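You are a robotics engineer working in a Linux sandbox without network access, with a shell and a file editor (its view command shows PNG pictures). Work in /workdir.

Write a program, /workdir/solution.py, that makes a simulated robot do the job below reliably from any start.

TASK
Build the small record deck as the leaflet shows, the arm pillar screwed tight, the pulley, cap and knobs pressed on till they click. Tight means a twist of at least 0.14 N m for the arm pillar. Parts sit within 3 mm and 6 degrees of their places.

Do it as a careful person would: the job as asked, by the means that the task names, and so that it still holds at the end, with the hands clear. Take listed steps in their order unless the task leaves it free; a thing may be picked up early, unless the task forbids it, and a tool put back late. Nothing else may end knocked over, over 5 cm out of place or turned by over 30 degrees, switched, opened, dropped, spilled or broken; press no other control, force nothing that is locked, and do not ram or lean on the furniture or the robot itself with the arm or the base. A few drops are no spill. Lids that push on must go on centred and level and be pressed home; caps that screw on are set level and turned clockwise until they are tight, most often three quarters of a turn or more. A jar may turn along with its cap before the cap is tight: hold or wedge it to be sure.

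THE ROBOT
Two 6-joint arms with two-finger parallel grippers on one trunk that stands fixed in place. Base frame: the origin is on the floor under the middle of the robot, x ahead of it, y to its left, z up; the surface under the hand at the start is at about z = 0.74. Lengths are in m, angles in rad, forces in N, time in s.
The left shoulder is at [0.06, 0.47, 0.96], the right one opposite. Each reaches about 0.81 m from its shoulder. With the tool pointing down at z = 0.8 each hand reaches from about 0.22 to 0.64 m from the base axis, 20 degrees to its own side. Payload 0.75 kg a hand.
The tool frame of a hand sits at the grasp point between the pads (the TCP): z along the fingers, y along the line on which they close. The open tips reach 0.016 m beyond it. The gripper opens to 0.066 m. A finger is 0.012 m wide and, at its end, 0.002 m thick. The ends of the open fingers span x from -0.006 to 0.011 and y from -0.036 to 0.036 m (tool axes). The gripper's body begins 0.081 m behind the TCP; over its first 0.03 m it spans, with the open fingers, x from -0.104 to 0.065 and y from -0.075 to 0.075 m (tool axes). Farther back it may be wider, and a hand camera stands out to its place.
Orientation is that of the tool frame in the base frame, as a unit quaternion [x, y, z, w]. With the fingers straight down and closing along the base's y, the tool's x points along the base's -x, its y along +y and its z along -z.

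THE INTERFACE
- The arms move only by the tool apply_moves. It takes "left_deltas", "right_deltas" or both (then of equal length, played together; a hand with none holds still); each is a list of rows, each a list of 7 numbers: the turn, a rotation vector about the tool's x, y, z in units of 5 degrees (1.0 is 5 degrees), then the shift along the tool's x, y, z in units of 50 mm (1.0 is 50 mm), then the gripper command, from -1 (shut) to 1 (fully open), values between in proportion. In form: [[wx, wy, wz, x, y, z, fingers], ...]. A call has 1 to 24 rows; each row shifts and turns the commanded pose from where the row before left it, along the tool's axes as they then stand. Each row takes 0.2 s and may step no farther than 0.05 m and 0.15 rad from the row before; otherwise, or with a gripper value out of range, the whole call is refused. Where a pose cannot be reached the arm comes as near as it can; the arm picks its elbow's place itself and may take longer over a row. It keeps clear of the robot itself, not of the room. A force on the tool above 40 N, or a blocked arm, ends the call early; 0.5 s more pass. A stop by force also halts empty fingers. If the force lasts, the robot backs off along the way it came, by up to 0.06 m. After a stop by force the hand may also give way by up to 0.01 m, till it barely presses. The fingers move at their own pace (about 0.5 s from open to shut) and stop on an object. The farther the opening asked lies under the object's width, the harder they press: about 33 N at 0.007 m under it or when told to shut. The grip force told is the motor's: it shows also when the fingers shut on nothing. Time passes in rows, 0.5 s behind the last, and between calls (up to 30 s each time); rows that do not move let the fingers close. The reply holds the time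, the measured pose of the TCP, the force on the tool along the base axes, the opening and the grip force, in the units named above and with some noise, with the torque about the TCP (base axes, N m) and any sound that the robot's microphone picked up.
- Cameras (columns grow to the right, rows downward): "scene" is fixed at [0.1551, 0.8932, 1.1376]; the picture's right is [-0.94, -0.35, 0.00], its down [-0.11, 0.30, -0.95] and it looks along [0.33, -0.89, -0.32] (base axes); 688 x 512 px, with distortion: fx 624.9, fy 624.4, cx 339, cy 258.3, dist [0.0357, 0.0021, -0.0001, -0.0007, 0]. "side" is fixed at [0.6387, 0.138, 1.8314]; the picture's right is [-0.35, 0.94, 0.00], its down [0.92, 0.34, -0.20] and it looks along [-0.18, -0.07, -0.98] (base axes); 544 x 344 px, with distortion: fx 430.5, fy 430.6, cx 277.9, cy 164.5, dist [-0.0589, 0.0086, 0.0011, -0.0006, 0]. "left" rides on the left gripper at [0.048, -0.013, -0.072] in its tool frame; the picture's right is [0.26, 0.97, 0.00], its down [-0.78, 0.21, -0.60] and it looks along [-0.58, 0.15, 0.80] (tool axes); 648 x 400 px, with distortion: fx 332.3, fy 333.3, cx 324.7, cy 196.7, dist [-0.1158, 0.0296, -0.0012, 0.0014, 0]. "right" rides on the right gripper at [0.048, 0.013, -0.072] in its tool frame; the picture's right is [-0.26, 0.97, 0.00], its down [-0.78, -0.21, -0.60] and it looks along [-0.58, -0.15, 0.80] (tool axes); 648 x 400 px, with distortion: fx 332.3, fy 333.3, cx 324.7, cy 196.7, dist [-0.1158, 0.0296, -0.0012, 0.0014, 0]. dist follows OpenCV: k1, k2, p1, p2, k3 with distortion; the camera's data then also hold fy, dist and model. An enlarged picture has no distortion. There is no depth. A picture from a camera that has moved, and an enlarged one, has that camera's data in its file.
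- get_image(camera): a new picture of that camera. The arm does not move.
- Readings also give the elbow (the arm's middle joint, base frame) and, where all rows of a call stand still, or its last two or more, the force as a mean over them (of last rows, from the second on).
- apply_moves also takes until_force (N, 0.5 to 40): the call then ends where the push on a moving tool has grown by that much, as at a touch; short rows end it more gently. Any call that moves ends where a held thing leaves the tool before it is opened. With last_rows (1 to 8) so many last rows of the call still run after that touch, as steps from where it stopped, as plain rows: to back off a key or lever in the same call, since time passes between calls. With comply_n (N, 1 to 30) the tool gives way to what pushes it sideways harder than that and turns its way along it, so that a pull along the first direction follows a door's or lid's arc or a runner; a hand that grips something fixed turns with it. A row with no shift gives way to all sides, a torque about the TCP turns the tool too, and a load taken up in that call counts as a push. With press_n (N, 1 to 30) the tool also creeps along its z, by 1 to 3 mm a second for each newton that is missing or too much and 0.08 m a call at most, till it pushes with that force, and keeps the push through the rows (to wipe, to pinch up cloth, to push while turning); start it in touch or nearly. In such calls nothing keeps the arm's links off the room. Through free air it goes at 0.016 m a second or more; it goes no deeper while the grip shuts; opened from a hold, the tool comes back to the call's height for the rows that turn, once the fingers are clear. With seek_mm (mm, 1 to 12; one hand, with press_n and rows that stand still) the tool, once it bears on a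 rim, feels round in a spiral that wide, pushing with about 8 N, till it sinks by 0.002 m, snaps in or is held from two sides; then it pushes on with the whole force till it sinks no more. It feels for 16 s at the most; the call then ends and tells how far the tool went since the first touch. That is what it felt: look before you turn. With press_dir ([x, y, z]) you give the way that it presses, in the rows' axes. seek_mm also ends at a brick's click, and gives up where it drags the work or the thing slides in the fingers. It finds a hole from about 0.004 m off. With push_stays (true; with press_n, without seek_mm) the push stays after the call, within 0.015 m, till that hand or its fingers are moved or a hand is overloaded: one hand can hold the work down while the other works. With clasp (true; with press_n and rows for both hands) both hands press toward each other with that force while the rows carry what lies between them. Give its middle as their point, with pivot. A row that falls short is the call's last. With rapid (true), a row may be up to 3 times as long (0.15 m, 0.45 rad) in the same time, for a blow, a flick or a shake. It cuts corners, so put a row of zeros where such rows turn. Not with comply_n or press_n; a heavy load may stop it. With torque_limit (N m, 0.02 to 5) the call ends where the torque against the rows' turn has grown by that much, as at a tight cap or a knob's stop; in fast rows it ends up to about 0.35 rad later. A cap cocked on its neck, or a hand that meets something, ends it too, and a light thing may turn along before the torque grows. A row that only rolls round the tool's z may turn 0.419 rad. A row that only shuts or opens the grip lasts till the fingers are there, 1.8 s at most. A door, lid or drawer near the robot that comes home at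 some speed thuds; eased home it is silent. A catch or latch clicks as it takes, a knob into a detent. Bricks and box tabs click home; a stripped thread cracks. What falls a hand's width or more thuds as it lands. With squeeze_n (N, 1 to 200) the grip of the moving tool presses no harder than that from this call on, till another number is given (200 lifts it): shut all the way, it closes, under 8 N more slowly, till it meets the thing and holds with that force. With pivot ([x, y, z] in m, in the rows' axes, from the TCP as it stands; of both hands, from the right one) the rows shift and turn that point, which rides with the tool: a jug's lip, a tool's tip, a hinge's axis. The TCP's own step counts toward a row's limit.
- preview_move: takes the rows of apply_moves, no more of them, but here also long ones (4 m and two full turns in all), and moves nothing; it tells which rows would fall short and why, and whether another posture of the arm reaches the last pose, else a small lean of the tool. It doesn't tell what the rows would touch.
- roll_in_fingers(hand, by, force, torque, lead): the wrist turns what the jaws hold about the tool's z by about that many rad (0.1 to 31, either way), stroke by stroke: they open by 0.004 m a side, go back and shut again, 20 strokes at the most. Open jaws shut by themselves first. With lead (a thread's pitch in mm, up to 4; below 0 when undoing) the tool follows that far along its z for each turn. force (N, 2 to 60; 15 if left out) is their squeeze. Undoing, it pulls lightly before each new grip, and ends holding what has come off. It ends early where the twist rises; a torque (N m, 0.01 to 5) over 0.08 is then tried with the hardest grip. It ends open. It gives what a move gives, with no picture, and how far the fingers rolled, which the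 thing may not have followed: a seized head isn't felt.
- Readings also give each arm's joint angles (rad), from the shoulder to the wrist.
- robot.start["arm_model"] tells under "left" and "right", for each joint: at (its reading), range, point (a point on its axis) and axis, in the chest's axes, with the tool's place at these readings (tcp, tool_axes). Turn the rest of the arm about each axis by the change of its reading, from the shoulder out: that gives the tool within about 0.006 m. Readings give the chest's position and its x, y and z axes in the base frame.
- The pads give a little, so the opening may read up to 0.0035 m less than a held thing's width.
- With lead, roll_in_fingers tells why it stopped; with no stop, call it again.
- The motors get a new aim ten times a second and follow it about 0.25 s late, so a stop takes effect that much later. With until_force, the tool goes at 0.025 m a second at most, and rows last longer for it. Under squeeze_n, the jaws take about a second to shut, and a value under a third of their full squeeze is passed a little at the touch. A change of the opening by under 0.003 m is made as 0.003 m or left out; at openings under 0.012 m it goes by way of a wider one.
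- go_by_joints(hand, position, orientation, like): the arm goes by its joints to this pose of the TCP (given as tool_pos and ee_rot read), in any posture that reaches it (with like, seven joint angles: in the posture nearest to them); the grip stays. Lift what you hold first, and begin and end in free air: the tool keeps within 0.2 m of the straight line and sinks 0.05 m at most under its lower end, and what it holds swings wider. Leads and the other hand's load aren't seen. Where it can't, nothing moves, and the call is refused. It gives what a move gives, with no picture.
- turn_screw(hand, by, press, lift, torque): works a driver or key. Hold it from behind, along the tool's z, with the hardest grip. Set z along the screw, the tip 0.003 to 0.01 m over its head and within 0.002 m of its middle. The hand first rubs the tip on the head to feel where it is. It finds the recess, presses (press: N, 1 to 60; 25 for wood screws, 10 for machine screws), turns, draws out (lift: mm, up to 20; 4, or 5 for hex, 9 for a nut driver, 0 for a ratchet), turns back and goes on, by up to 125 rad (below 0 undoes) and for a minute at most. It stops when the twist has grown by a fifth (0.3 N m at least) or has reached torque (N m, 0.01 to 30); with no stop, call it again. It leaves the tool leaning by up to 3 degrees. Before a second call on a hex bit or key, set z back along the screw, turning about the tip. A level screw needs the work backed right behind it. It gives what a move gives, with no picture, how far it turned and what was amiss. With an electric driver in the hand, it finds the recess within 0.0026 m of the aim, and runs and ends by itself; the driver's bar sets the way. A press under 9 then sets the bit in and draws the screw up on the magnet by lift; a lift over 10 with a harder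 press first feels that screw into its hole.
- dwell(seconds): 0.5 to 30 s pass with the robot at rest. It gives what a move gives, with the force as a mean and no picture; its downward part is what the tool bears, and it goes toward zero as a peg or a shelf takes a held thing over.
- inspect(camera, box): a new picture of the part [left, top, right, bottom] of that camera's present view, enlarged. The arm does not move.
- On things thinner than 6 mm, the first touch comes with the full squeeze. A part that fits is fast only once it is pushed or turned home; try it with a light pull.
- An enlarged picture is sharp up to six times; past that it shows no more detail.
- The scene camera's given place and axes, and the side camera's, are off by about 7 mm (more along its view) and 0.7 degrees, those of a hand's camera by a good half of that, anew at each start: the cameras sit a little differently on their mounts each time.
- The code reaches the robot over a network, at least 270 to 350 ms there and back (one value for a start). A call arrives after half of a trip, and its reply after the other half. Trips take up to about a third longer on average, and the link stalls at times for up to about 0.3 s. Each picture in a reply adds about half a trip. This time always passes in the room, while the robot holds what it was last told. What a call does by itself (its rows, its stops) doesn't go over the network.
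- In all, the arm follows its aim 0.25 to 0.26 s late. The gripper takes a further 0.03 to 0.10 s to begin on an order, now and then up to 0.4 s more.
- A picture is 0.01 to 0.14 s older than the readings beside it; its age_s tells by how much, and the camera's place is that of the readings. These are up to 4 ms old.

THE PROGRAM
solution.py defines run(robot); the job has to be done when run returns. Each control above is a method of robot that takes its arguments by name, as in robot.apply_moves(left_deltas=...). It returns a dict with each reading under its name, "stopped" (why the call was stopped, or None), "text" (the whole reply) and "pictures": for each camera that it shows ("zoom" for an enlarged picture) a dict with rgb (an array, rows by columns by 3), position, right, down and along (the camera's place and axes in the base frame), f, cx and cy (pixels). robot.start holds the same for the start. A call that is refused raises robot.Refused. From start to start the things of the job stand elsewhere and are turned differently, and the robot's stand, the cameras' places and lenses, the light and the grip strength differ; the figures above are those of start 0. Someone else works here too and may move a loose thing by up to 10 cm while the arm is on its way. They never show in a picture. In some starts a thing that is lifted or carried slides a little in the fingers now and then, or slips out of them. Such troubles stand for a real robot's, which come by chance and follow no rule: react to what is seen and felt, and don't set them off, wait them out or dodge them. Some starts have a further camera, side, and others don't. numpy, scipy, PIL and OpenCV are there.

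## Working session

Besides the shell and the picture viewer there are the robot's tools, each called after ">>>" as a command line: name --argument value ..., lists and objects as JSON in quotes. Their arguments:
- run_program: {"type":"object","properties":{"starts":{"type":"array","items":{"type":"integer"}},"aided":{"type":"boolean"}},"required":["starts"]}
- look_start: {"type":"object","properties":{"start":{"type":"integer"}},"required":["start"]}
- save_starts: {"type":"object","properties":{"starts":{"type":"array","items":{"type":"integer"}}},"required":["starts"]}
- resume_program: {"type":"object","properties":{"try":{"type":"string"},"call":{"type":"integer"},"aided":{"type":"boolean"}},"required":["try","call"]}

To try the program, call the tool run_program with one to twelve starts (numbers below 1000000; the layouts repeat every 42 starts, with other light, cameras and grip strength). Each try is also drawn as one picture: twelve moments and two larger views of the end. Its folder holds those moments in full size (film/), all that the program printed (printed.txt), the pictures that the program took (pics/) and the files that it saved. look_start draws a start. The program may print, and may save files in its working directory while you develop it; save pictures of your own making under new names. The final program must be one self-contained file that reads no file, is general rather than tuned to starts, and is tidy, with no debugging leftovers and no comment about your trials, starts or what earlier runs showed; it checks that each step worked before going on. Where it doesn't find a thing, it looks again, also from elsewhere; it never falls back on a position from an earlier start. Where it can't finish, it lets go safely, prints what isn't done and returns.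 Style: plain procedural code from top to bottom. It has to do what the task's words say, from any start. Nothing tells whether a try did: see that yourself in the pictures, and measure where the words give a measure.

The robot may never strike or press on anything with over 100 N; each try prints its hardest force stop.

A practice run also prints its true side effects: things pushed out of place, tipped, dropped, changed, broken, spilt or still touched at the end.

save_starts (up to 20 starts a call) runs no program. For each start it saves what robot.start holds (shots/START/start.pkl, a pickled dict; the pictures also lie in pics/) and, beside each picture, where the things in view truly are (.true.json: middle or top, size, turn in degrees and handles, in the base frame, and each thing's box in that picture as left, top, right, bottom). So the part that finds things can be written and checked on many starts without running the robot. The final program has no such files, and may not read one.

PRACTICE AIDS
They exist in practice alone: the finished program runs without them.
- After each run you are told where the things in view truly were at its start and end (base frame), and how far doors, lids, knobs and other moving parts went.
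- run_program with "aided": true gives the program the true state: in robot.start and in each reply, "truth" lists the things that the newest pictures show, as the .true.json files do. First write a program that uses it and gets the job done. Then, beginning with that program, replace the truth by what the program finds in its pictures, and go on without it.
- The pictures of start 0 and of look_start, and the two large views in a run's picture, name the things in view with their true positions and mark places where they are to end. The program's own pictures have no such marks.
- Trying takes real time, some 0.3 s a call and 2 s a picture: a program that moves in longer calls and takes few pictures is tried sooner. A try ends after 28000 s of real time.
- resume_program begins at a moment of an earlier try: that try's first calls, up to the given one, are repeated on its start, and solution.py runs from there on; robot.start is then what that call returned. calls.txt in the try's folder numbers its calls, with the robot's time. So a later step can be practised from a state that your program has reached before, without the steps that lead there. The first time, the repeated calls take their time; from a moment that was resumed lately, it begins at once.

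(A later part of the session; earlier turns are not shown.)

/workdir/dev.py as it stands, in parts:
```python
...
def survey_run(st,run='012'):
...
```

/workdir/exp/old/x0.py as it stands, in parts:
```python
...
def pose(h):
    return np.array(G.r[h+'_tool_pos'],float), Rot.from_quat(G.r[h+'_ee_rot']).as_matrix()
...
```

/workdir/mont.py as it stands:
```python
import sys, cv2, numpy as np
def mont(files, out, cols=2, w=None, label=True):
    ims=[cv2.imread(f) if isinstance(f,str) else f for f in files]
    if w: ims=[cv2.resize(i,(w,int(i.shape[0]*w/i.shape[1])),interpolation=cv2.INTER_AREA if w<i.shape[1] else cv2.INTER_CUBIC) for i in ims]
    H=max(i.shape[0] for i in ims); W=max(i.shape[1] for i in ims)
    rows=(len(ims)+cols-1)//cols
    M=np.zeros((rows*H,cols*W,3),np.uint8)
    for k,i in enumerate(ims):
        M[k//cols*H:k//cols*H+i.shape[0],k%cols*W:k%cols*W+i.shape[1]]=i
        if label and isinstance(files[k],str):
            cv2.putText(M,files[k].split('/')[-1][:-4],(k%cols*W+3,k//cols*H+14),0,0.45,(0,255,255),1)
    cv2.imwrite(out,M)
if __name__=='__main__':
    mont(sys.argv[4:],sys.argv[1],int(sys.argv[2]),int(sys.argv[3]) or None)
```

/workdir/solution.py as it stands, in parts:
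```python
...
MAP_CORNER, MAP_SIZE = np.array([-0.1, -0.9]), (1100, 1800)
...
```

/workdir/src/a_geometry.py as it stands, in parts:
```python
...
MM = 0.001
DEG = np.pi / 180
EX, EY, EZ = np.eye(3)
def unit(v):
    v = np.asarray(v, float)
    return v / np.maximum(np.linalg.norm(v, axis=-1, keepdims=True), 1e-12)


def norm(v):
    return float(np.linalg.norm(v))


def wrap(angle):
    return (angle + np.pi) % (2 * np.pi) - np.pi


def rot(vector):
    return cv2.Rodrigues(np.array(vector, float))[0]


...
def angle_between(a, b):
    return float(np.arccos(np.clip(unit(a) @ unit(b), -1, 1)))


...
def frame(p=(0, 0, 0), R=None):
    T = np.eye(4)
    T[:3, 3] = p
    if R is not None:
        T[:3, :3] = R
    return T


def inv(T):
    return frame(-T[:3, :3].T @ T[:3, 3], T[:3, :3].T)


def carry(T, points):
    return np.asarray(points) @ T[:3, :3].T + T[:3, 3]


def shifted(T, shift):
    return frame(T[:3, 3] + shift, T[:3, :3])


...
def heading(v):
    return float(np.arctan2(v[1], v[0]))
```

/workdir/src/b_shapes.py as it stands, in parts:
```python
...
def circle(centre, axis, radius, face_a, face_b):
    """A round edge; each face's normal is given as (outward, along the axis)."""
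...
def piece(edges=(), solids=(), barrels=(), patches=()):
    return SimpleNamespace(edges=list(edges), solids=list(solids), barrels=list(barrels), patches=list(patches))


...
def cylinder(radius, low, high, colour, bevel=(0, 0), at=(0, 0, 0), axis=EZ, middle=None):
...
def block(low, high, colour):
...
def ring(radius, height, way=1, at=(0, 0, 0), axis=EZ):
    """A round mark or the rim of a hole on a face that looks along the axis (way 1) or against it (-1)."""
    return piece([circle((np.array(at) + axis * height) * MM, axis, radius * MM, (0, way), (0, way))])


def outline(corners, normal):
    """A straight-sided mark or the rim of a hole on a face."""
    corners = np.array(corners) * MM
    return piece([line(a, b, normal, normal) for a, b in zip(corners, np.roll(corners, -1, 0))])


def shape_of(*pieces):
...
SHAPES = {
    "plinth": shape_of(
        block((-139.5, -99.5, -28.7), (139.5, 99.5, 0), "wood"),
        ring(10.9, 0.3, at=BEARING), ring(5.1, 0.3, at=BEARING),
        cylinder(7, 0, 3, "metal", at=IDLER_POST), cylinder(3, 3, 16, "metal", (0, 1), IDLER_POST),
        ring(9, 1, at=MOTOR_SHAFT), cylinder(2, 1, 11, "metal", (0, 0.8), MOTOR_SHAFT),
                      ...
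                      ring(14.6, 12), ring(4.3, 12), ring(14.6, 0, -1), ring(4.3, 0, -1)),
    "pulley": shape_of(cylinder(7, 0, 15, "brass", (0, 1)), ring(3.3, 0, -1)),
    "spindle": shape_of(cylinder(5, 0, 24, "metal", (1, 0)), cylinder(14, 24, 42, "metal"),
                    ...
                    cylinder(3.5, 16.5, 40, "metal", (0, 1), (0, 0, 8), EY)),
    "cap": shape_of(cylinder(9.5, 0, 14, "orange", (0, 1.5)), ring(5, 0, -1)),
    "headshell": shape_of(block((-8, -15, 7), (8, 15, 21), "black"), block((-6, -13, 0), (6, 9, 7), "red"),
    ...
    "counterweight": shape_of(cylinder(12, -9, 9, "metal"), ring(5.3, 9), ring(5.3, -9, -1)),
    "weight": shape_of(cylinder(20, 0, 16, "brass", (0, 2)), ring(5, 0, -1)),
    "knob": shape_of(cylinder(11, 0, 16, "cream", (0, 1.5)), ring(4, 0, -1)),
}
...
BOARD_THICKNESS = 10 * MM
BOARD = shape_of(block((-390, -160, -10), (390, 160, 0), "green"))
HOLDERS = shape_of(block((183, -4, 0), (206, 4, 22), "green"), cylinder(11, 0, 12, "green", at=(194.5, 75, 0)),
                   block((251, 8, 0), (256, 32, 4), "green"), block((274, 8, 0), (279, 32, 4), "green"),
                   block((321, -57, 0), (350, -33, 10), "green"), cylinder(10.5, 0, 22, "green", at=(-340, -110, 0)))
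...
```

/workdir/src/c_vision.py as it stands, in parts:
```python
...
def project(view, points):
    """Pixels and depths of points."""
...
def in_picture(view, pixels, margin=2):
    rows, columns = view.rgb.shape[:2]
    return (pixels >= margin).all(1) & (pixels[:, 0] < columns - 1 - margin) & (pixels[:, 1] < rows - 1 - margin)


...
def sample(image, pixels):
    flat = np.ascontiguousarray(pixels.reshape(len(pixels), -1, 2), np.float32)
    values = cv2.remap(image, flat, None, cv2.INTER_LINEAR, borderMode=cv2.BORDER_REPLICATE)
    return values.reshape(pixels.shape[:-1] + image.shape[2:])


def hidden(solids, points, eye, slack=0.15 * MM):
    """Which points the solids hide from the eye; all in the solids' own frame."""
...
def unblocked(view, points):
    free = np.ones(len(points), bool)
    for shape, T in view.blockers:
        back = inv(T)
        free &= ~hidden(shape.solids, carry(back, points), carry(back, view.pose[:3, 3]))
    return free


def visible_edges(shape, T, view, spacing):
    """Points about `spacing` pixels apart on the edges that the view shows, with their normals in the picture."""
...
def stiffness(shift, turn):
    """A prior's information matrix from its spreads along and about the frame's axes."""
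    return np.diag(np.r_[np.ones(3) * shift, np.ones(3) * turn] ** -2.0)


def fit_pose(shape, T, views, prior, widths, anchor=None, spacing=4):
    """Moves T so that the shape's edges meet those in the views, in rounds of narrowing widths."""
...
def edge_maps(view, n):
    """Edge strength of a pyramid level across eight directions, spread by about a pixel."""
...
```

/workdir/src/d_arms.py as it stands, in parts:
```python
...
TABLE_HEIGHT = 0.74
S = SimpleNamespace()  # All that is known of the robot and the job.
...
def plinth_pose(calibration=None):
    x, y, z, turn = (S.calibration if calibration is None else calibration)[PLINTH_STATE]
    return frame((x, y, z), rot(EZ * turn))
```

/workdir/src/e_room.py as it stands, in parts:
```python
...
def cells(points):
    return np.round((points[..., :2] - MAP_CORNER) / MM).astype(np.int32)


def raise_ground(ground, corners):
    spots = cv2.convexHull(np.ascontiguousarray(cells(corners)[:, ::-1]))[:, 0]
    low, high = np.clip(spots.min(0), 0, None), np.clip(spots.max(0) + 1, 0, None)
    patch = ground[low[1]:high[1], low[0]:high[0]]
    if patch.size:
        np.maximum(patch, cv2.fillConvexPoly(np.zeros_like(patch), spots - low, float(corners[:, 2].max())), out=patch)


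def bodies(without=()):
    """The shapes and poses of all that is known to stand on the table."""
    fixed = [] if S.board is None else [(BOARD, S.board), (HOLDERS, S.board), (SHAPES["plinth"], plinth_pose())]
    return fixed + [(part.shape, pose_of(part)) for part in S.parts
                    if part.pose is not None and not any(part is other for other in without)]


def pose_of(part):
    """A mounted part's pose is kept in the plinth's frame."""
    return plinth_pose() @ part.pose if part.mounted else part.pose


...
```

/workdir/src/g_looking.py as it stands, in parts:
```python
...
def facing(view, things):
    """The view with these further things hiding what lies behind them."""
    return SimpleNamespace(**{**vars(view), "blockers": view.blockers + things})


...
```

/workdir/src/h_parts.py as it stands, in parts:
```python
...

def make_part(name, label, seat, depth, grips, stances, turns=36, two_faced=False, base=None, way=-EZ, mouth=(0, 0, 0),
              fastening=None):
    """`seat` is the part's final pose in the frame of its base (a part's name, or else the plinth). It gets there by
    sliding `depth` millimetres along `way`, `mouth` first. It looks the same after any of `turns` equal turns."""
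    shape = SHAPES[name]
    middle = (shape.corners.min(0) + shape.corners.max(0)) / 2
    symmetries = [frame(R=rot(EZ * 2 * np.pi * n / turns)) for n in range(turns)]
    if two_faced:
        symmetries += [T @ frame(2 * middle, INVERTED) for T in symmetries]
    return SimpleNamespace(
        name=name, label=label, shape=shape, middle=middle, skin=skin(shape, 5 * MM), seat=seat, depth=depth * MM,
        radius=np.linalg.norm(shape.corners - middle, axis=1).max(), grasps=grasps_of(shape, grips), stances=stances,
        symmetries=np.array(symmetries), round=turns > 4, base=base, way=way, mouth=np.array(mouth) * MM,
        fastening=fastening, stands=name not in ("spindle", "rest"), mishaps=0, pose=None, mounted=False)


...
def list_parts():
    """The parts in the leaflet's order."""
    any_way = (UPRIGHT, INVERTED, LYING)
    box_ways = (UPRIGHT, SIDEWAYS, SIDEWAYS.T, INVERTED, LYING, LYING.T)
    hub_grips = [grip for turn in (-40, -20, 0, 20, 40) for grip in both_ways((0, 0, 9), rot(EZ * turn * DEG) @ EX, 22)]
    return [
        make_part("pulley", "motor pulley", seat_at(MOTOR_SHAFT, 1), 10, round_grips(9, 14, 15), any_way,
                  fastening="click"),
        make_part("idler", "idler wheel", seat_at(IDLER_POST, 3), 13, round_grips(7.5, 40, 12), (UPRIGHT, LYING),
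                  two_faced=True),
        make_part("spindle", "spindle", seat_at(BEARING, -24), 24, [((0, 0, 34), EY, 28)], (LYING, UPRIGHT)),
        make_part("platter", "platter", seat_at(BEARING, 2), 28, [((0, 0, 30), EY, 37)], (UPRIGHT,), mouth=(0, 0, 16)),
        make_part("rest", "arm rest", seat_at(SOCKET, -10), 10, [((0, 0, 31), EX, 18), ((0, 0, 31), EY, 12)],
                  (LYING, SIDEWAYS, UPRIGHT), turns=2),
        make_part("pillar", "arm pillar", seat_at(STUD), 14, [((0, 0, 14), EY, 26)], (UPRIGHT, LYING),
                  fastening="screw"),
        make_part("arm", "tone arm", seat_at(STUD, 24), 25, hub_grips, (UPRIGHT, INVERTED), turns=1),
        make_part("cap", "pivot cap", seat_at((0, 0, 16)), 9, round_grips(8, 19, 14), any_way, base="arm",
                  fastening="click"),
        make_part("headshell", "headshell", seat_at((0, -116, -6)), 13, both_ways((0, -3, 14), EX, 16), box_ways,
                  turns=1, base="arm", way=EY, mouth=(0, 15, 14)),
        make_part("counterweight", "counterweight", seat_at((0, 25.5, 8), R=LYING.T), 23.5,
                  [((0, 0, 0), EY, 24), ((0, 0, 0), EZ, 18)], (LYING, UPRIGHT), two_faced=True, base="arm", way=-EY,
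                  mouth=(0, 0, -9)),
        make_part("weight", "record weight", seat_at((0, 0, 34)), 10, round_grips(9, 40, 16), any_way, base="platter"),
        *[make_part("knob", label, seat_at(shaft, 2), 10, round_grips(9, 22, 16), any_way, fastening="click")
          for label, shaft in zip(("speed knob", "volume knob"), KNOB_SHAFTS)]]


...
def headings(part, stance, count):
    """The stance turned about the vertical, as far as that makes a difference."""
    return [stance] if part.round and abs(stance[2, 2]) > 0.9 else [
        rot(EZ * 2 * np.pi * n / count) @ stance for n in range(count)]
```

```bash
cd /workdir
python3 - <<'EOF'
p='/workdir/src/b_shapes.py'; s=open(p).read()
s=s.replace('''def outline(corners, normal):''','''def end_face(radius, height, way, colour):
    """The middle of a round end: the mouth of a hole, or plain if it has a colour of its own."""
    spots = np.array([(0, 0), (1, 0), (0, 1), (-1, 0), (0, -1)]) * 0.4 * radius
    patches = [(np.r_[spot, height] * MM, EZ * way, colour) for spot in spots] * 2
    return piece(ring(radius, height, way).edges if colour == "hole" else [], patches=patches)


def ends(radius, length, colour):
    """A hole in the lower end and none in the upper."""
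    return end_face(radius, 0, -1, "hole"), end_face(radius, length, 1, colour)


def outline(corners, normal):''')
s=s.replace('(0, 1)), ring(3.3, 0, -1))','(0, 1)), *ends(3.3, 15, "brass"))')
s=s.replace('(0, 1.5)), ring(5, 0, -1))','(0, 1.5)), *ends(5, 14, "orange"))')
s=s.replace('(0, 2)), ring(5, 0, -1))','(0, 2)), *ends(5, 16, "brass"))')
s=s.replace('(0, 1.5)), ring(4, 0, -1))','(0, 1.5)), *ends(4, 16, "cream"))')
open(p,'w').write(s)
p='/workdir/src/h_parts.py'; s=open(p).read()
s=s.replace("def make_part(name, label, seat,","def make_part(name, label, colour, seat,")
for n,c in dict(pulley='brass',idler='red',spindle='metal',platter='cork',rest='cream',pillar='black',arm='metal',cap='orange',headshell='black',counterweight='metal',weight='brass').items():
    import re
    s,k=re.subn(r'make_part\("%s", ("[a-z ]+"),'%n,r'make_part("%s", \1, "%s",'%(n,c),s); assert k==1,n
s=s.replace('make_part("knob", label,','make_part("knob", label, "cream",')
s=s.replace("name=name, label=label, shape=shape,","name=name, label=label, colour=colour, core=max(shape.solids, key=lambda solid: np.ptp(solid.corners, axis=0).prod()),\n        shape=shape,")
open(p,'w').write(s)
EOF
cat > src/j_finding.py <<'EOF'


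# ---------------------------------------------------------------- finding the parts
# Colours are judged against the board's green, as ranges of log(red / green), log(blue / green) and log(brightness).

COLOURS = {
    "black": ((0.04, 0.22), (0.03, 0.22), (-3, -0.35)), "brass": ((0.12, 0.36), (-0.7, -0.13), (-1.2, 1)),
    "cream": ((0.11, 0.22), (-0.11, 0.02), (-0.45, 0.9)), "metal": ((0.05, 0.18), (0.07, 0.28), (-1.4, 1)),
    "orange": ((0.48, 1.2), (-0.9, -0.17), (-1.2, 0.7)), "red": ((0.42, 1.3), (-0.05, 0.25), (-1.6, 0.3)),
    "cork": ((0.28, 0.45), (-0.3, -0.1), (-0.6, 0.5)), "hole": ((-0.1, 1.2), (-0.9, 0.3), (-3, -0.75))}
COLOUR_SOFTNESS = np.array([0.035, 0.04, 0.15])
SEARCH_STEP = 2 * MM


def learn_green(views):
    """Notes how the board looks in each hand's camera."""
    board = carry(S.board, np.mgrid[-380:381:10, -150:151:10, 0:1].reshape(3, -1).T * MM)
    for arm in S.arms:
        seen = np.vstack([sample(view.levels[0], project(view, board[shown(view, board)])[0])
                          for view in views if view.arm is arm])
        greenness = np.log((seen[:, 1] + 12) ** 2 / (seen[:, 0] + 12) / (seen[:, 2] + 12))
        arm.green = np.median(seen[greenness > np.percentile(greenness, 50)], axis=0)


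def shown(view, points):
    pixels, depth = project(view, points)
    seen = in_picture(view, pixels) & (depth > 0.02)
    seen[seen] = unblocked(view, points[seen])
    return seen


def colour_map(view, colour):
    """How well each pixel matches the colour, from 0 to 1."""
    if colour not in view.cache:
        ratio = np.log((cv2.GaussianBlur(view.levels[0], (0, 0), 1) + 12) / (view.arm.green + 12))
        tint = np.dstack([ratio[..., 0] - ratio[..., 1], ratio[..., 2] - ratio[..., 1], ratio.mean(2)])
        miss = (tint - np.clip(tint, *np.transpose(COLOURS[colour]))) / COLOUR_SOFTNESS
        view.cache[colour] = np.exp(-0.5 * (miss ** 2).sum(2)).astype(np.float16)
    return view.cache[colour]


def fixed_ground():
    """Heights of the table, the board and the plinth's top, drawn in a little at their edges."""
    ground = np.full(MAP_SIZE, TABLE_HEIGHT + S.board[2, 3] - 0.75, np.float32)
    raise_ground(ground, carry(S.board, BOARD.corners))
    raise_ground(ground, carry(plinth_pose(), SHAPES["plinth"].solids[0].corners))
    return cv2.erode(ground, np.ones((5, 5)))


def height_at(ground, points):
    spots = np.clip(cells(points), 0, np.array(MAP_SIZE) - 1)
    return ground[spots[..., 0], spots[..., 1]]


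def colour_charts(views, colours):
    """Maps of where the views agree on each colour, at three heights over the ground; and the maps' points."""
    points = carry(S.board, np.moveaxis(np.mgrid[-520:520:3, -260:240:3, 0:1][..., 0], 0, -1) * MM)
    points[..., 2] = height_at(fixed_ground(), points)
    charts = {colour: np.zeros((3,) + points.shape[:2], np.float32) for colour in colours}
    for n, height in enumerate((9 * MM, 20 * MM, 33 * MM)):
        raised, total = points + EZ * height, np.full(points.shape[:2], 0.1)
        for view in views:
            distance = np.linalg.norm(raised - view.pose[:3, 3], axis=2)
            seen = distance < 0.45
            seen[seen] = shown(view, raised[seen])
            column, row = np.round(project(view, raised[seen])[0]).astype(int).T
            weight = (0.25 / np.maximum(distance[seen], 0.2)) ** 3
            total[seen] += weight
            for colour in colours:
                charts[colour][n][seen] += weight * colour_map(view, colour)[row, column]
        for colour in colours:
            charts[colour][n] /= total
    return charts, points


def likely_places(part, charts, points, count):
    """The places where a patch of the part's colour and size stands out most."""
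    size = 0.5 * part.core.bound / (3 * MM)
    standing_out = np.max([cv2.GaussianBlur(chart, (0, 0), size) - cv2.GaussianBlur(chart, (0, 0), 2.5 * size)
                           for chart in charts[part.colour]], axis=0)
    peaks = (standing_out >= cv2.dilate(standing_out, np.ones((11, 11)))) & (standing_out > 0.015)
    return points[peaks][np.argsort(-standing_out[peaks])[:count]]
EOF
cat > exp/d4.py <<'EOF'
from dev import *
parts=list_parts()
for st in map(int,sys.argv[1:]):
    views,truth,e,off=survey_run(st); t0=time.time()
    views=[facing(v,[(SHAPES['plinth'],plinth_pose())]) for v in views]
    learn_green(views); charts,pts=colour_charts(views,{p.colour for p in parts}); out=[]
    for t in truth:
        p=[p for p in parts if p.name==t['name']][0]; P=likely_places(p,charts,pts,30)
        c=carry(t['T'],p.core.centre) if t['tilt']==0 else t['centre']
        d=np.linalg.norm((P-c)[:,:2],axis=1)*1000; k=np.flatnonzero(d<(22 if p.name in('pillar','platter') else 14))
        out.append('%s %s'%(p.name[:4],'%d/%d'%(k[0],d[k[0]]) if len(k) else 'MISS(%d)'%sum(shown(v,c[None])[0] for v in views)))
    print(st,'%.0fs'%(time.time()-t0),[a.green for a in S.arms],' '.join(out),flush=True)
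EOF
(./py exp/d4.py 2 3 5 6 7 9 > tmp/p0.txt 2>&1 &  ./py exp/d4.py 10 11 13 14 15 16 > tmp/p1.txt 2>&1; wait); cat tmp/p0.txt tmp/p1.txt | sed 's/array//g; s/, dtype=float32//g'
```

```text
2 9s [([117.518, 142.5  , 129.594]), ([105.125, 131.49 , 120.121])] idle MISS(4) spin 2/6 plat 0/2 weig 0/5 rest 2/3 arm 15/2 coun 7/6 head 3/3 pull 0/1 pill 2/14 cap 0/3 knob 1/3 knob 0/5
3 8s [([108.797, 121.24 , 101.661]), ([109.957, 127.152, 108.643])] idle MISS(4) spin 1/4 plat 0/2 weig 0/2 rest 1/2 arm 9/4 coun 4/0 head 7/4 pull 0/2 pill 0/12 cap 0/0 knob 0/4 knob 2/3
5 8s [([107.188, 118.295, 103.688]), ([103.472, 121.934, 110.785])] idle MISS(7) spin 4/11 plat 0/5 weig 0/5 rest 2/3 arm 8/3 coun 3/2 head MISS(3) pull 0/4 pill 0/9 cap 0/3 knob 1/1 knob 0/0
6 8s [([115.72 , 133.652, 118.565]), ([119.515, 139.625, 123.617])] idle MISS(3) spin MISS(3) plat 0/1 weig 0/1 rest 2/3 arm 6/2 coun 5/6 head 1/7 pull 0/1 pill 0/17 cap 0/0 knob 0/2 knob 1/2
7 8s [([133.986, 155.09 , 133.34 ]), ([112.492, 129.031, 113.438])] idle 0/13 spin 8/4 plat 0/2 weig 0/2 rest 0/0 arm 6/1 coun 4/2 head 1/2 pull 0/3 pill 0/9 cap 0/1 knob 1/2 knob 3/2
9 8s [([134.014, 151.65 , 133.53 ]), ([ 97.742, 118.187, 104.699])] idle 0/12 spin 15/1 plat 0/3 weig 0/2 rest 2/1 arm 10/1 coun 2/1 head 0/1 pull 0/0 pill 5/13 cap 0/1 knob 2/2 knob 1/2
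10 9s [([132.621, 139.562, 112.215]), ([124.086, 132.143, 108.329])] idle MISS(4) spin 11/1 plat 0/16 weig 0/5 rest 0/9 arm 5/1 coun 3/4 head 5/7 pull 0/0 pill 5/18 cap 0/2 knob 2/5 knob 1/3
11 8s [([144.03 , 156.901, 131.307]), ([104.123, 119.86 , 104.378])] idle 0/8 spin 8/4 plat 0/14 weig 0/2 rest 1/2 arm 6/2 coun 1/2 head 4/7 pull 0/2 pill 0/17 cap 0/2 knob 1/2 knob 2/1
13 8s [([110.008, 135.328, 123.42 ]), ([120.07 , 147.61 , 133.935])] idle MISS(4) spin MISS(2) plat 0/10 weig 0/6 rest 3/2 arm 3/1 coun 2/2 head 0/1 pull 0/0 pill 1/11 cap 0/1 knob 2/0 knob 0/3
14 8s [([ 99.406, 116.439, 104.184]), ([ 93.445, 108.969,  95.57 ])] idle 0/13 spin MISS(4) plat 0/0 weig 0/5 rest 1/3 arm 6/4 coun 3/1 head 1/5 pull 0/4 pill 0/12 cap 0/2 knob 2/12 knob 0/1
15 8s [([126.301, 147.   , 130.216]), ([107.442, 129.784, 115.222])] idle 0/13 spin 7/11 plat 0/0 weig 0/1 rest 2/2 arm 4/1 coun 1/0 head 4/0 pull 0/2 pill MISS(3) cap 0/0 knob 2/1 knob 0/1
16 8s [([137.524, 156.07 , 139.531]), ([112.695, 125.345, 109.704])] idle 0/11 spin 9/5 plat 0/1 weig 0/11 rest 0/1 arm 3/1 coun 2/1 head 3/1 pull 0/3 pill 0/14 cap 0/1 knob 2/3 knob 1/1
```

```bash
cd /workdir; cat > exp/d5.py <<'EOF'
from dev import *
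parts=list_parts(); ims=[]
for st in (2,5,6,15):
    views,truth,e,off=survey_run(st)
    views=[facing(v,[(SHAPES['plinth'],plinth_pose())]) for v in views]
    learn_green(views); charts,pts=colour_charts(views,{'metal','black','red'})
    for col,k in (('metal',0),('metal',2),('black',0)):
        im=cv2.cvtColor((charts[col][k]*255).astype(np.uint8),cv2.COLOR_GRAY2BGR); im=cv2.resize(im,None,fx=2,fy=2)
        for t in truth:
            if [p for p in parts if p.name==t['name']][0].colour==col:
                p=carry(inv(S.board),t['centre'])*1000; cv2.circle(im,(int((p[1]+260)/1.5),int((p[0]+520)/1.5)),14,(0,0,255),1)
        ims.append(np.ascontiguousarray(im.transpose(1,0,2)[::-1]))
mont(ims,'tmp/a.png',3,640)
EOF
./py exp/d5.py
```

```text
(no output)
```

View /workdir/tmp/a.png

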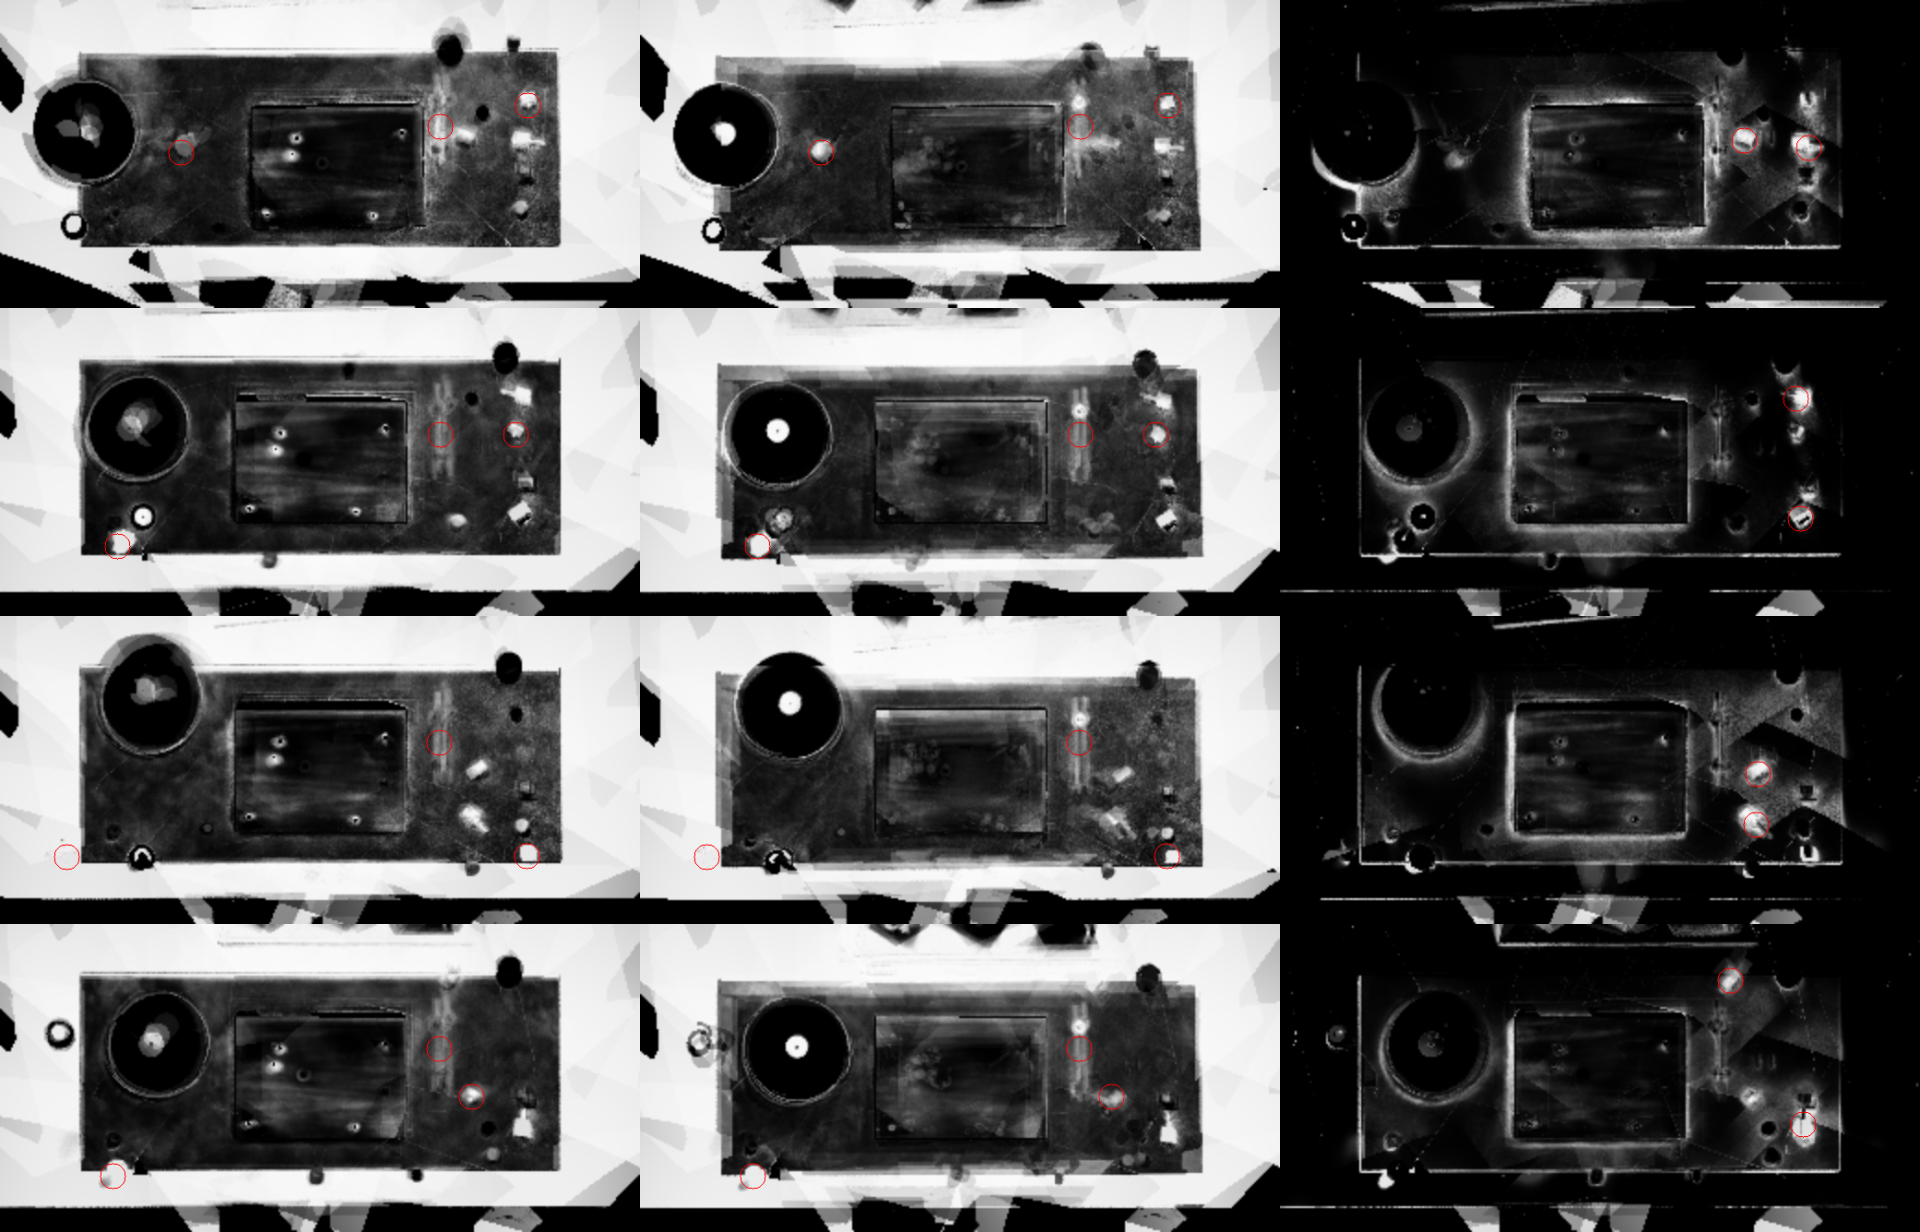

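```bash
cd /workdir; python3 - <<'EOF'
p='/workdir/src/j_finding.py'; s=open(p).read()
s=s[:s.index("def fixed_ground():")]+'''def fixed_ground():
    """Heights of the table, the board, the tone arm's pedestal and the plinth, drawn in a little at their edges."""
    ground = np.full(MAP_SIZE, S.board[2, 3] - BOARD_THICKNESS, np.float32)
    raise_ground(ground, carry(S.board, BOARD.corners))
    raise_ground(ground, carry(S.board, HOLDERS.solids[0].corners))
    raise_ground(ground, carry(plinth_pose(), SHAPES["plinth"].solids[0].corners))
    return cv2.erode(ground, np.ones((5, 5)))


def height_at(ground, points):
    spots = np.clip(cells(points), 0, np.array(MAP_SIZE) - 1)
    return ground[spots[..., 0], spots[..., 1]]


def colour_charts(views, colours):
    """Maps of where the views agree on each colour with edges nearby, at three heights over the ground."""
    points = carry(S.board, np.moveaxis(np.mgrid[-510:510:3, -222:222:3, 0:1][..., 0], 0, -1) * MM)
    points[..., 2] = height_at(fixed_ground(), points)
    raised = points + EZ * np.array([9, 20, 33]).reshape(3, 1, 1, 1) * MM
    charts, total = {colour: np.zeros(raised.shape[:3]) for colour in colours}, np.full(raised.shape[:3], 0.1)
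    for view in views:
        distance = np.linalg.norm(raised - view.pose[:3, 3], axis=3)
        seen = distance < 0.45
        seen[seen] = shown(view, raised[seen])
        column, row = np.round(project(view, raised[seen])[0]).astype(int).T
        weight = (0.25 / np.maximum(distance[seen], 0.2)) ** 3
        busy = np.minimum(0.15 + 4 * cv2.GaussianBlur(edge_maps(view, 0).max(0), (0, 0), 4), 1)[row, column]
        total[seen] += weight
        for colour in colours:
            charts[colour][seen] += weight * busy * colour_map(view, colour)[row, column]
    return {colour: chart / total for colour, chart in charts.items()}, points


def likely_places(part, charts, points):
    """The places where a patch of the part's colour and size stands out, the clearest first."""
    size = (0.65 if part.colour == "red" else 0.5) * part.core.bound / (3 * MM)
    standing_out = np.max([cv2.GaussianBlur(chart, (0, 0), size) - 0.8 * cv2.GaussianBlur(chart, (0, 0), 2.5 * size)
                           for chart in charts[part.colour]], axis=0)
    peaks = (standing_out >= cv2.dilate(standing_out, np.ones((9, 9)))) & (standing_out > 0.12 * standing_out.max())
    return points[peaks][np.argsort(-standing_out[peaks])]


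def visible_patches(shape, T, view):
    """The pixels and colours of the sample points on those faces of the shape that the view shows."""
    points, normals, colours = shape.patches
    eye = carry(inv(T), view.pose[:3, 3])
    seen = np.flatnonzero((unit(eye - points) * normals).sum(1) > 0.25)
    seen = seen[~hidden(shape.solids, points[seen], eye) & shown(view, carry(T, points[seen]))]
    return project(view, carry(T, points[seen]))[0], colours[seen]


def lookup(maps, layers, pixels):
    spots = np.clip(np.round(pixels).astype(int), 0, np.array(maps.shape[:0:-1]) - 1)
    return maps[layers, spots[..., 1], spots[..., 0]]


def colour_matches(shape, T, view, offsets):
    """How well each visible patch has its colour, for each of these offsets in the picture."""
    pixels, colours = visible_patches(shape, T, view)
    return np.concatenate([lookup(colour_map(view, colour)[None], 0, pixels[colours == colour] + offsets[:, None])
                           for colour in set(colours)] + [np.zeros((len(offsets), 0))], axis=1)


def merit(edges, colours):
    return edges * (0.25 + 0.75 * colours)


def orientations(part, place):
    """The ways in which the part may lie at this place: level, or tipped over the board's edge."""
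    turns = [R for stance in part.stances for R in headings(part, stance, 60 if part.name == "arm" else 18)]
    local = carry(inv(S.board), place)
    for axis, half in ((EX, 0.39), (EY, 0.16)):
        if abs(abs(local @ axis) - half) < 0.022 and part.radius < 0.05:
            hinge = np.cross(EZ, S.board[:3, :3] @ axis * np.sign(local @ axis))
            turns += [rot(hinge * tilt * DEG) @ R for R in turns[:19] for tilt in (18, 38)]
    return turns


def pose_guesses(part, views, place, reach, ground):
    """For each orientation, the best pose of the part on the ground within reach of the place; the best first."""
    steps = np.arange(-reach, reach + 1e-6, SEARCH_STEP)
    shifts, guesses = np.array([(x, y, 0) for x in steps for y in steps]), []
    for R in orientations(part, place):
        T = frame((place - R @ part.core.centre) * (1, 1, 0), R)
        corners = carry(T, part.shape.corners)
        shifts[:, 2] = (height_at(ground, corners + shifts[:, None]) - corners[:, 2]).max(1)
        rise = EZ * np.median(shifts[:, 2])
        T, edges, colours = shifted(T, rise), [], []
        for view in views:
            _, pixels, normals, depth = visible_edges(part.shape, T, view, 3)
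            if len(pixels) < 8:
                continue
            core = carry(T, part.core.centre)
            offsets = project(view, core + shifts - rise)[0] - project(view, core)[0]
            n = int(np.clip(np.round(np.log2(0.7 * SEARCH_STEP * view.f / np.median(depth))), 0, 4))
            every = len(pixels) // 60 + 1
            ways = np.round(np.arctan2(normals[::every, 1], normals[::every, 0]) / (np.pi / 8)).astype(int) % 8
            edges.append(lookup(edge_maps(view, n), ways, (pixels[::every] + offsets[:, None]) / 2 ** n + 1))
            colours.append(colour_matches(part.shape, T, view, offsets))
        if edges:
            edges, colours = np.hstack(edges), np.hstack(colours)
            scores = merit(edges.sum(1) / (edges.shape[1] + 10), colours.sum(1) / (colours.shape[1] + 1))
            guesses.append((scores.max(), shifted(T, shifts[scores.argmax()] - rise)))
    return sorted(guesses, key=lambda guess: -guess[0])


def judge(part, fit, views):
    """Gives the fit a merit from its edges and from the colours inside them."""
    colours = np.hstack([colour_matches(part.shape, fit.pose, view, np.zeros((1, 2))) for view in views])
    fit.merit = merit(fit.score * fit.count / (fit.count + 10), colours.sum() / (colours.size + 1))
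    return fit


def about(T, point, prior):
    """A prior on the twist of a point of the thing, restated for the twist of the thing's frame."""
    lever = np.eye(6)
    lever[:3, 3:] = np.cross(T[:3, :3] @ point, np.eye(3))
    return lever.T @ prior @ lever


def refine(part, views, guess):
    prior = about(guess, part.middle, stiffness((4 * MM, 4 * MM, 2 * MM), (0.12, 0.12, 0.2)))
    widths = np.array([4, 2.5] * (part.radius > 0.05) + [2, 1.3, 0.9, 0.7]) * MM
    return judge(part, fit_pose(part.shape, guess, views, prior, widths), views)


def views_of(place, views, things):
    """The nearest views that show the place."""
    views = [facing(view, things) for view in views]
    return sorted([view for view in views if shown(view, place + EZ * np.array([[0.012], [0.02]])).any()],
                  key=lambda view: norm(view.pose[:3, 3] - place))[:5]


def search_part(part, views, places, reach):
    """The best fit of the part near any of these places; None if no view shows them."""
    ground, things = fixed_ground(), bodies([part])[2:]
    sights = [views_of(place, views, things) for place in places]
    guesses = [(score - 0.02 * rank, T, own) for place, own in zip(places, sights)
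               for rank, (score, T) in enumerate(pose_guesses(part, own[:3], place, reach, ground)[:5])]
    fits = [refine(part, own, T) for _, T, own in sorted(guesses, key=lambda guess: -guess[0])[:10]]
    return max(fits, key=lambda fit: fit.merit, default=None)


def taken(place, part):
    """Whether another part is known to lie at this place."""
    return any(norm((carry(pose_of(other), other.core.centre) - place)[:2]) < 0.85 * other.core.bound
               for other in S.parts if other is not part and other.pose is not None)


def find_parts(views):
    """Looks for all parts whose place isn't known in these views, the bulkiest first."""
    missing = sorted([part for part in S.parts if part.pose is None], key=lambda part: -part.radius)
    charts, points = colour_charts([facing(view, bodies()[2:]) for view in views], {part.colour for part in missing})
    for part in missing:
        places = [place for place in likely_places(part, charts, points) if not taken(place, part)]
        fit = search_part(part, views, places[:10 if part.colour == "metal" else 5], 14 * MM + 0.1 * part.core.bound)
        part.fit = fit
        if fit and fit.merit > 0.17:
            part.pose = fit.pose
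'''
open(p,'w').write(s)
p='/workdir/src/b_shapes.py'; s=open(p).read()
s=s.replace('''shape_of(block((183, -4, 0), (206, 4, 22), "green"), cylinder(11, 0, 12, "green", at=(194.5, 75, 0)),''','''shape_of(cylinder(11, 0, 12, "green", at=(194.5, 75, 0)), block((183, -4, 0), (206, 4, 22), "green"),''')
open(p,'w').write(s)
EOF
cat > exp/d6.py <<'EOF'
from dev import *
run=os.environ.get('RUN','012')
for st in map(int,sys.argv[1:]):
    views,truth,e,off=survey_run(st,run); t0=time.time(); S.parts=list_parts()
    learn_green(views); find_parts(views); out=[]; ims=[]
    for p in S.parts:
        if p.fit is None: out.append(p.name[:4]+' NONE'); continue
        c=carry(p.fit.pose,p.middle); t=min([t for t in truth if t['name']==p.name],key=lambda t:norm(t['centre']-c)); d=norm(t['centre']-c)*1000
        tilt=angle_between(p.fit.pose[:3,2],EZ)/DEG; tt=abs(tilt-90) if p.name=='counterweight' else min(tilt,180-tilt) if p.name=='idler' else tilt
        bad=d>6 or abs(tt-t['tilt'])>12 or (p.name in('headshell','arm') and abs(wrap(heading(p.fit.pose[:3,0])-t['yaw']*DEG))>0.2)
        out.append('%s %.2f'%(p.name[:4],p.fit.merit)+(' [BAD %.0fmm %d/%d]'%(d,tt,t['tilt']) if bad else ''))
    print(st,'%.0fs'%(time.time()-t0),' '.join(out),flush=True)
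EOF
(./py exp/d6.py 2 3 5 6 7 9 > tmp/p0.txt 2>&1 &  ./py exp/d6.py 10 11 13 14 15 16 > tmp/p1.txt 2>&1; wait); cat tmp/p0.txt tmp/p1.txt
```

```text
Traceback (most recent call last):
  File "/workdir/exp/d6.py", line 5, in <module>
    learn_green(views); find_parts(views); out=[]; ims=[]
                        ~~~~~~~~~~^^^^^^^
  File "lib", line 1533, in find_parts
  File "lib", line 1517, in search_part
  File "lib", line 1500, in refine
TypeError: can't multiply sequence by non-int of type 'numpy.bool'
Traceback (most recent call last):
  File "/workdir/exp/d6.py", line 5, in <module>
    learn_green(views); find_parts(views); out=[]; ims=[]
                        ~~~~~~~~~~^^^^^^^
  File "lib", line 1533, in find_parts
  File "lib", line 1517, in search_part
  File "lib", line 1500, in refine
TypeError: can't multiply sequence by non-int of type 'numpy.bool'
```

```bash
cd /workdir; sed -i 's/np.array(\[4, 2.5\] \* (part.radius > 0.05) + \[2, 1.3, 0.9, 0.7\]) \* MM/np.array([4, 2.5, 2, 1.3, 0.9, 0.7][0 if part.radius > 0.05 else 2:]) * MM/' src/j_finding.py
(./py exp/d6.py 2 3 5 6 7 9 > tmp/p0.txt 2>&1 &  ./py exp/d6.py 10 11 13 14 15 16 > tmp/p1.txt 2>&1; wait); cat tmp/p0.txt tmp/p1.txt
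```

```text
2 62s pull 0.57 idle 0.68 spin 0.33 plat 0.46 [BAD 7mm 1/0] rest 0.51 pill 0.49 arm 0.58 cap 0.68 head 0.58 coun 0.49 [BAD 6mm 0/0] weig 0.66 knob 0.55 knob 0.52 [BAD 6mm 34/36]
3 63s pull 0.62 idle 0.53 spin 0.49 plat 0.58 rest 0.42 pill 0.65 arm 0.37 [BAD 2mm 178/0] cap 0.49 head 0.57 coun 0.41 weig 0.43 knob 0.34 knob 0.33
5 63s pull 0.53 idle 0.75 spin 0.66 plat 0.62 rest 0.33 pill 0.50 arm 0.41 [BAD 3mm 176/0] cap 0.59 head 0.52 coun 0.38 weig 0.52 knob 0.55 knob 0.37
6 64s pull 0.51 idle 0.63 spin 0.59 plat 0.50 rest 0.35 pill 0.43 arm 0.34 cap 0.45 head 0.33 coun 0.44 weig 0.41 knob 0.44 knob 0.35
7 60s pull 0.49 idle 0.57 spin 0.53 plat 0.51 rest 0.40 pill 0.43 arm 0.40 cap 0.52 head 0.38 coun 0.27 weig 0.49 knob 0.34 knob 0.28
9 53s pull 0.44 idle 0.50 spin 0.45 plat 0.51 rest 0.44 pill 0.48 arm 0.44 cap 0.58 head 0.54 coun 0.37 weig 0.61 knob 0.42 knob 0.37
10 64s pull 0.45 idle 0.71 spin 0.51 plat 0.56 rest 0.40 pill 0.36 arm 0.43 cap 0.36 head 0.40 coun 0.34 weig 0.45 knob 0.32 knob 0.31
11 62s pull 0.58 idle 0.64 spin 0.64 plat 0.58 rest 0.43 pill 0.56 arm 0.47 cap 0.63 head 0.48 coun 0.44 weig 0.64 knob 0.34 knob 0.30
13 61s pull 0.51 idle 0.45 spin 0.44 plat 0.52 rest 0.43 pill 0.46 arm 0.49 cap 0.55 head 0.40 coun 0.30 [BAD 690mm 3/0] weig 0.55 knob 0.43 knob 0.39
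14 60s pull 0.46 idle 0.62 spin 0.66 plat 0.52 rest 0.35 pill 0.40 arm 0.32 [BAD 2mm 174/0] cap 0.43 [BAD 2mm 15/0] head 0.48 coun 0.34 weig 0.38 knob 0.37 knob 0.28
15 61s pull 0.54 idle 0.65 spin 0.65 plat 0.53 rest 0.48 pill 0.53 arm 0.53 cap 0.62 head 0.57 coun 0.46 weig 0.62 knob 0.63 knob 0.42
16 57s pull 0.66 idle 0.58 spin 0.43 plat 0.51 rest 0.41 pill 0.45 arm 0.37 [BAD 496mm 177/0] cap 0.44 head 0.51 coun 0.41 weig 0.52 knob 0.39 knob 0.30
```

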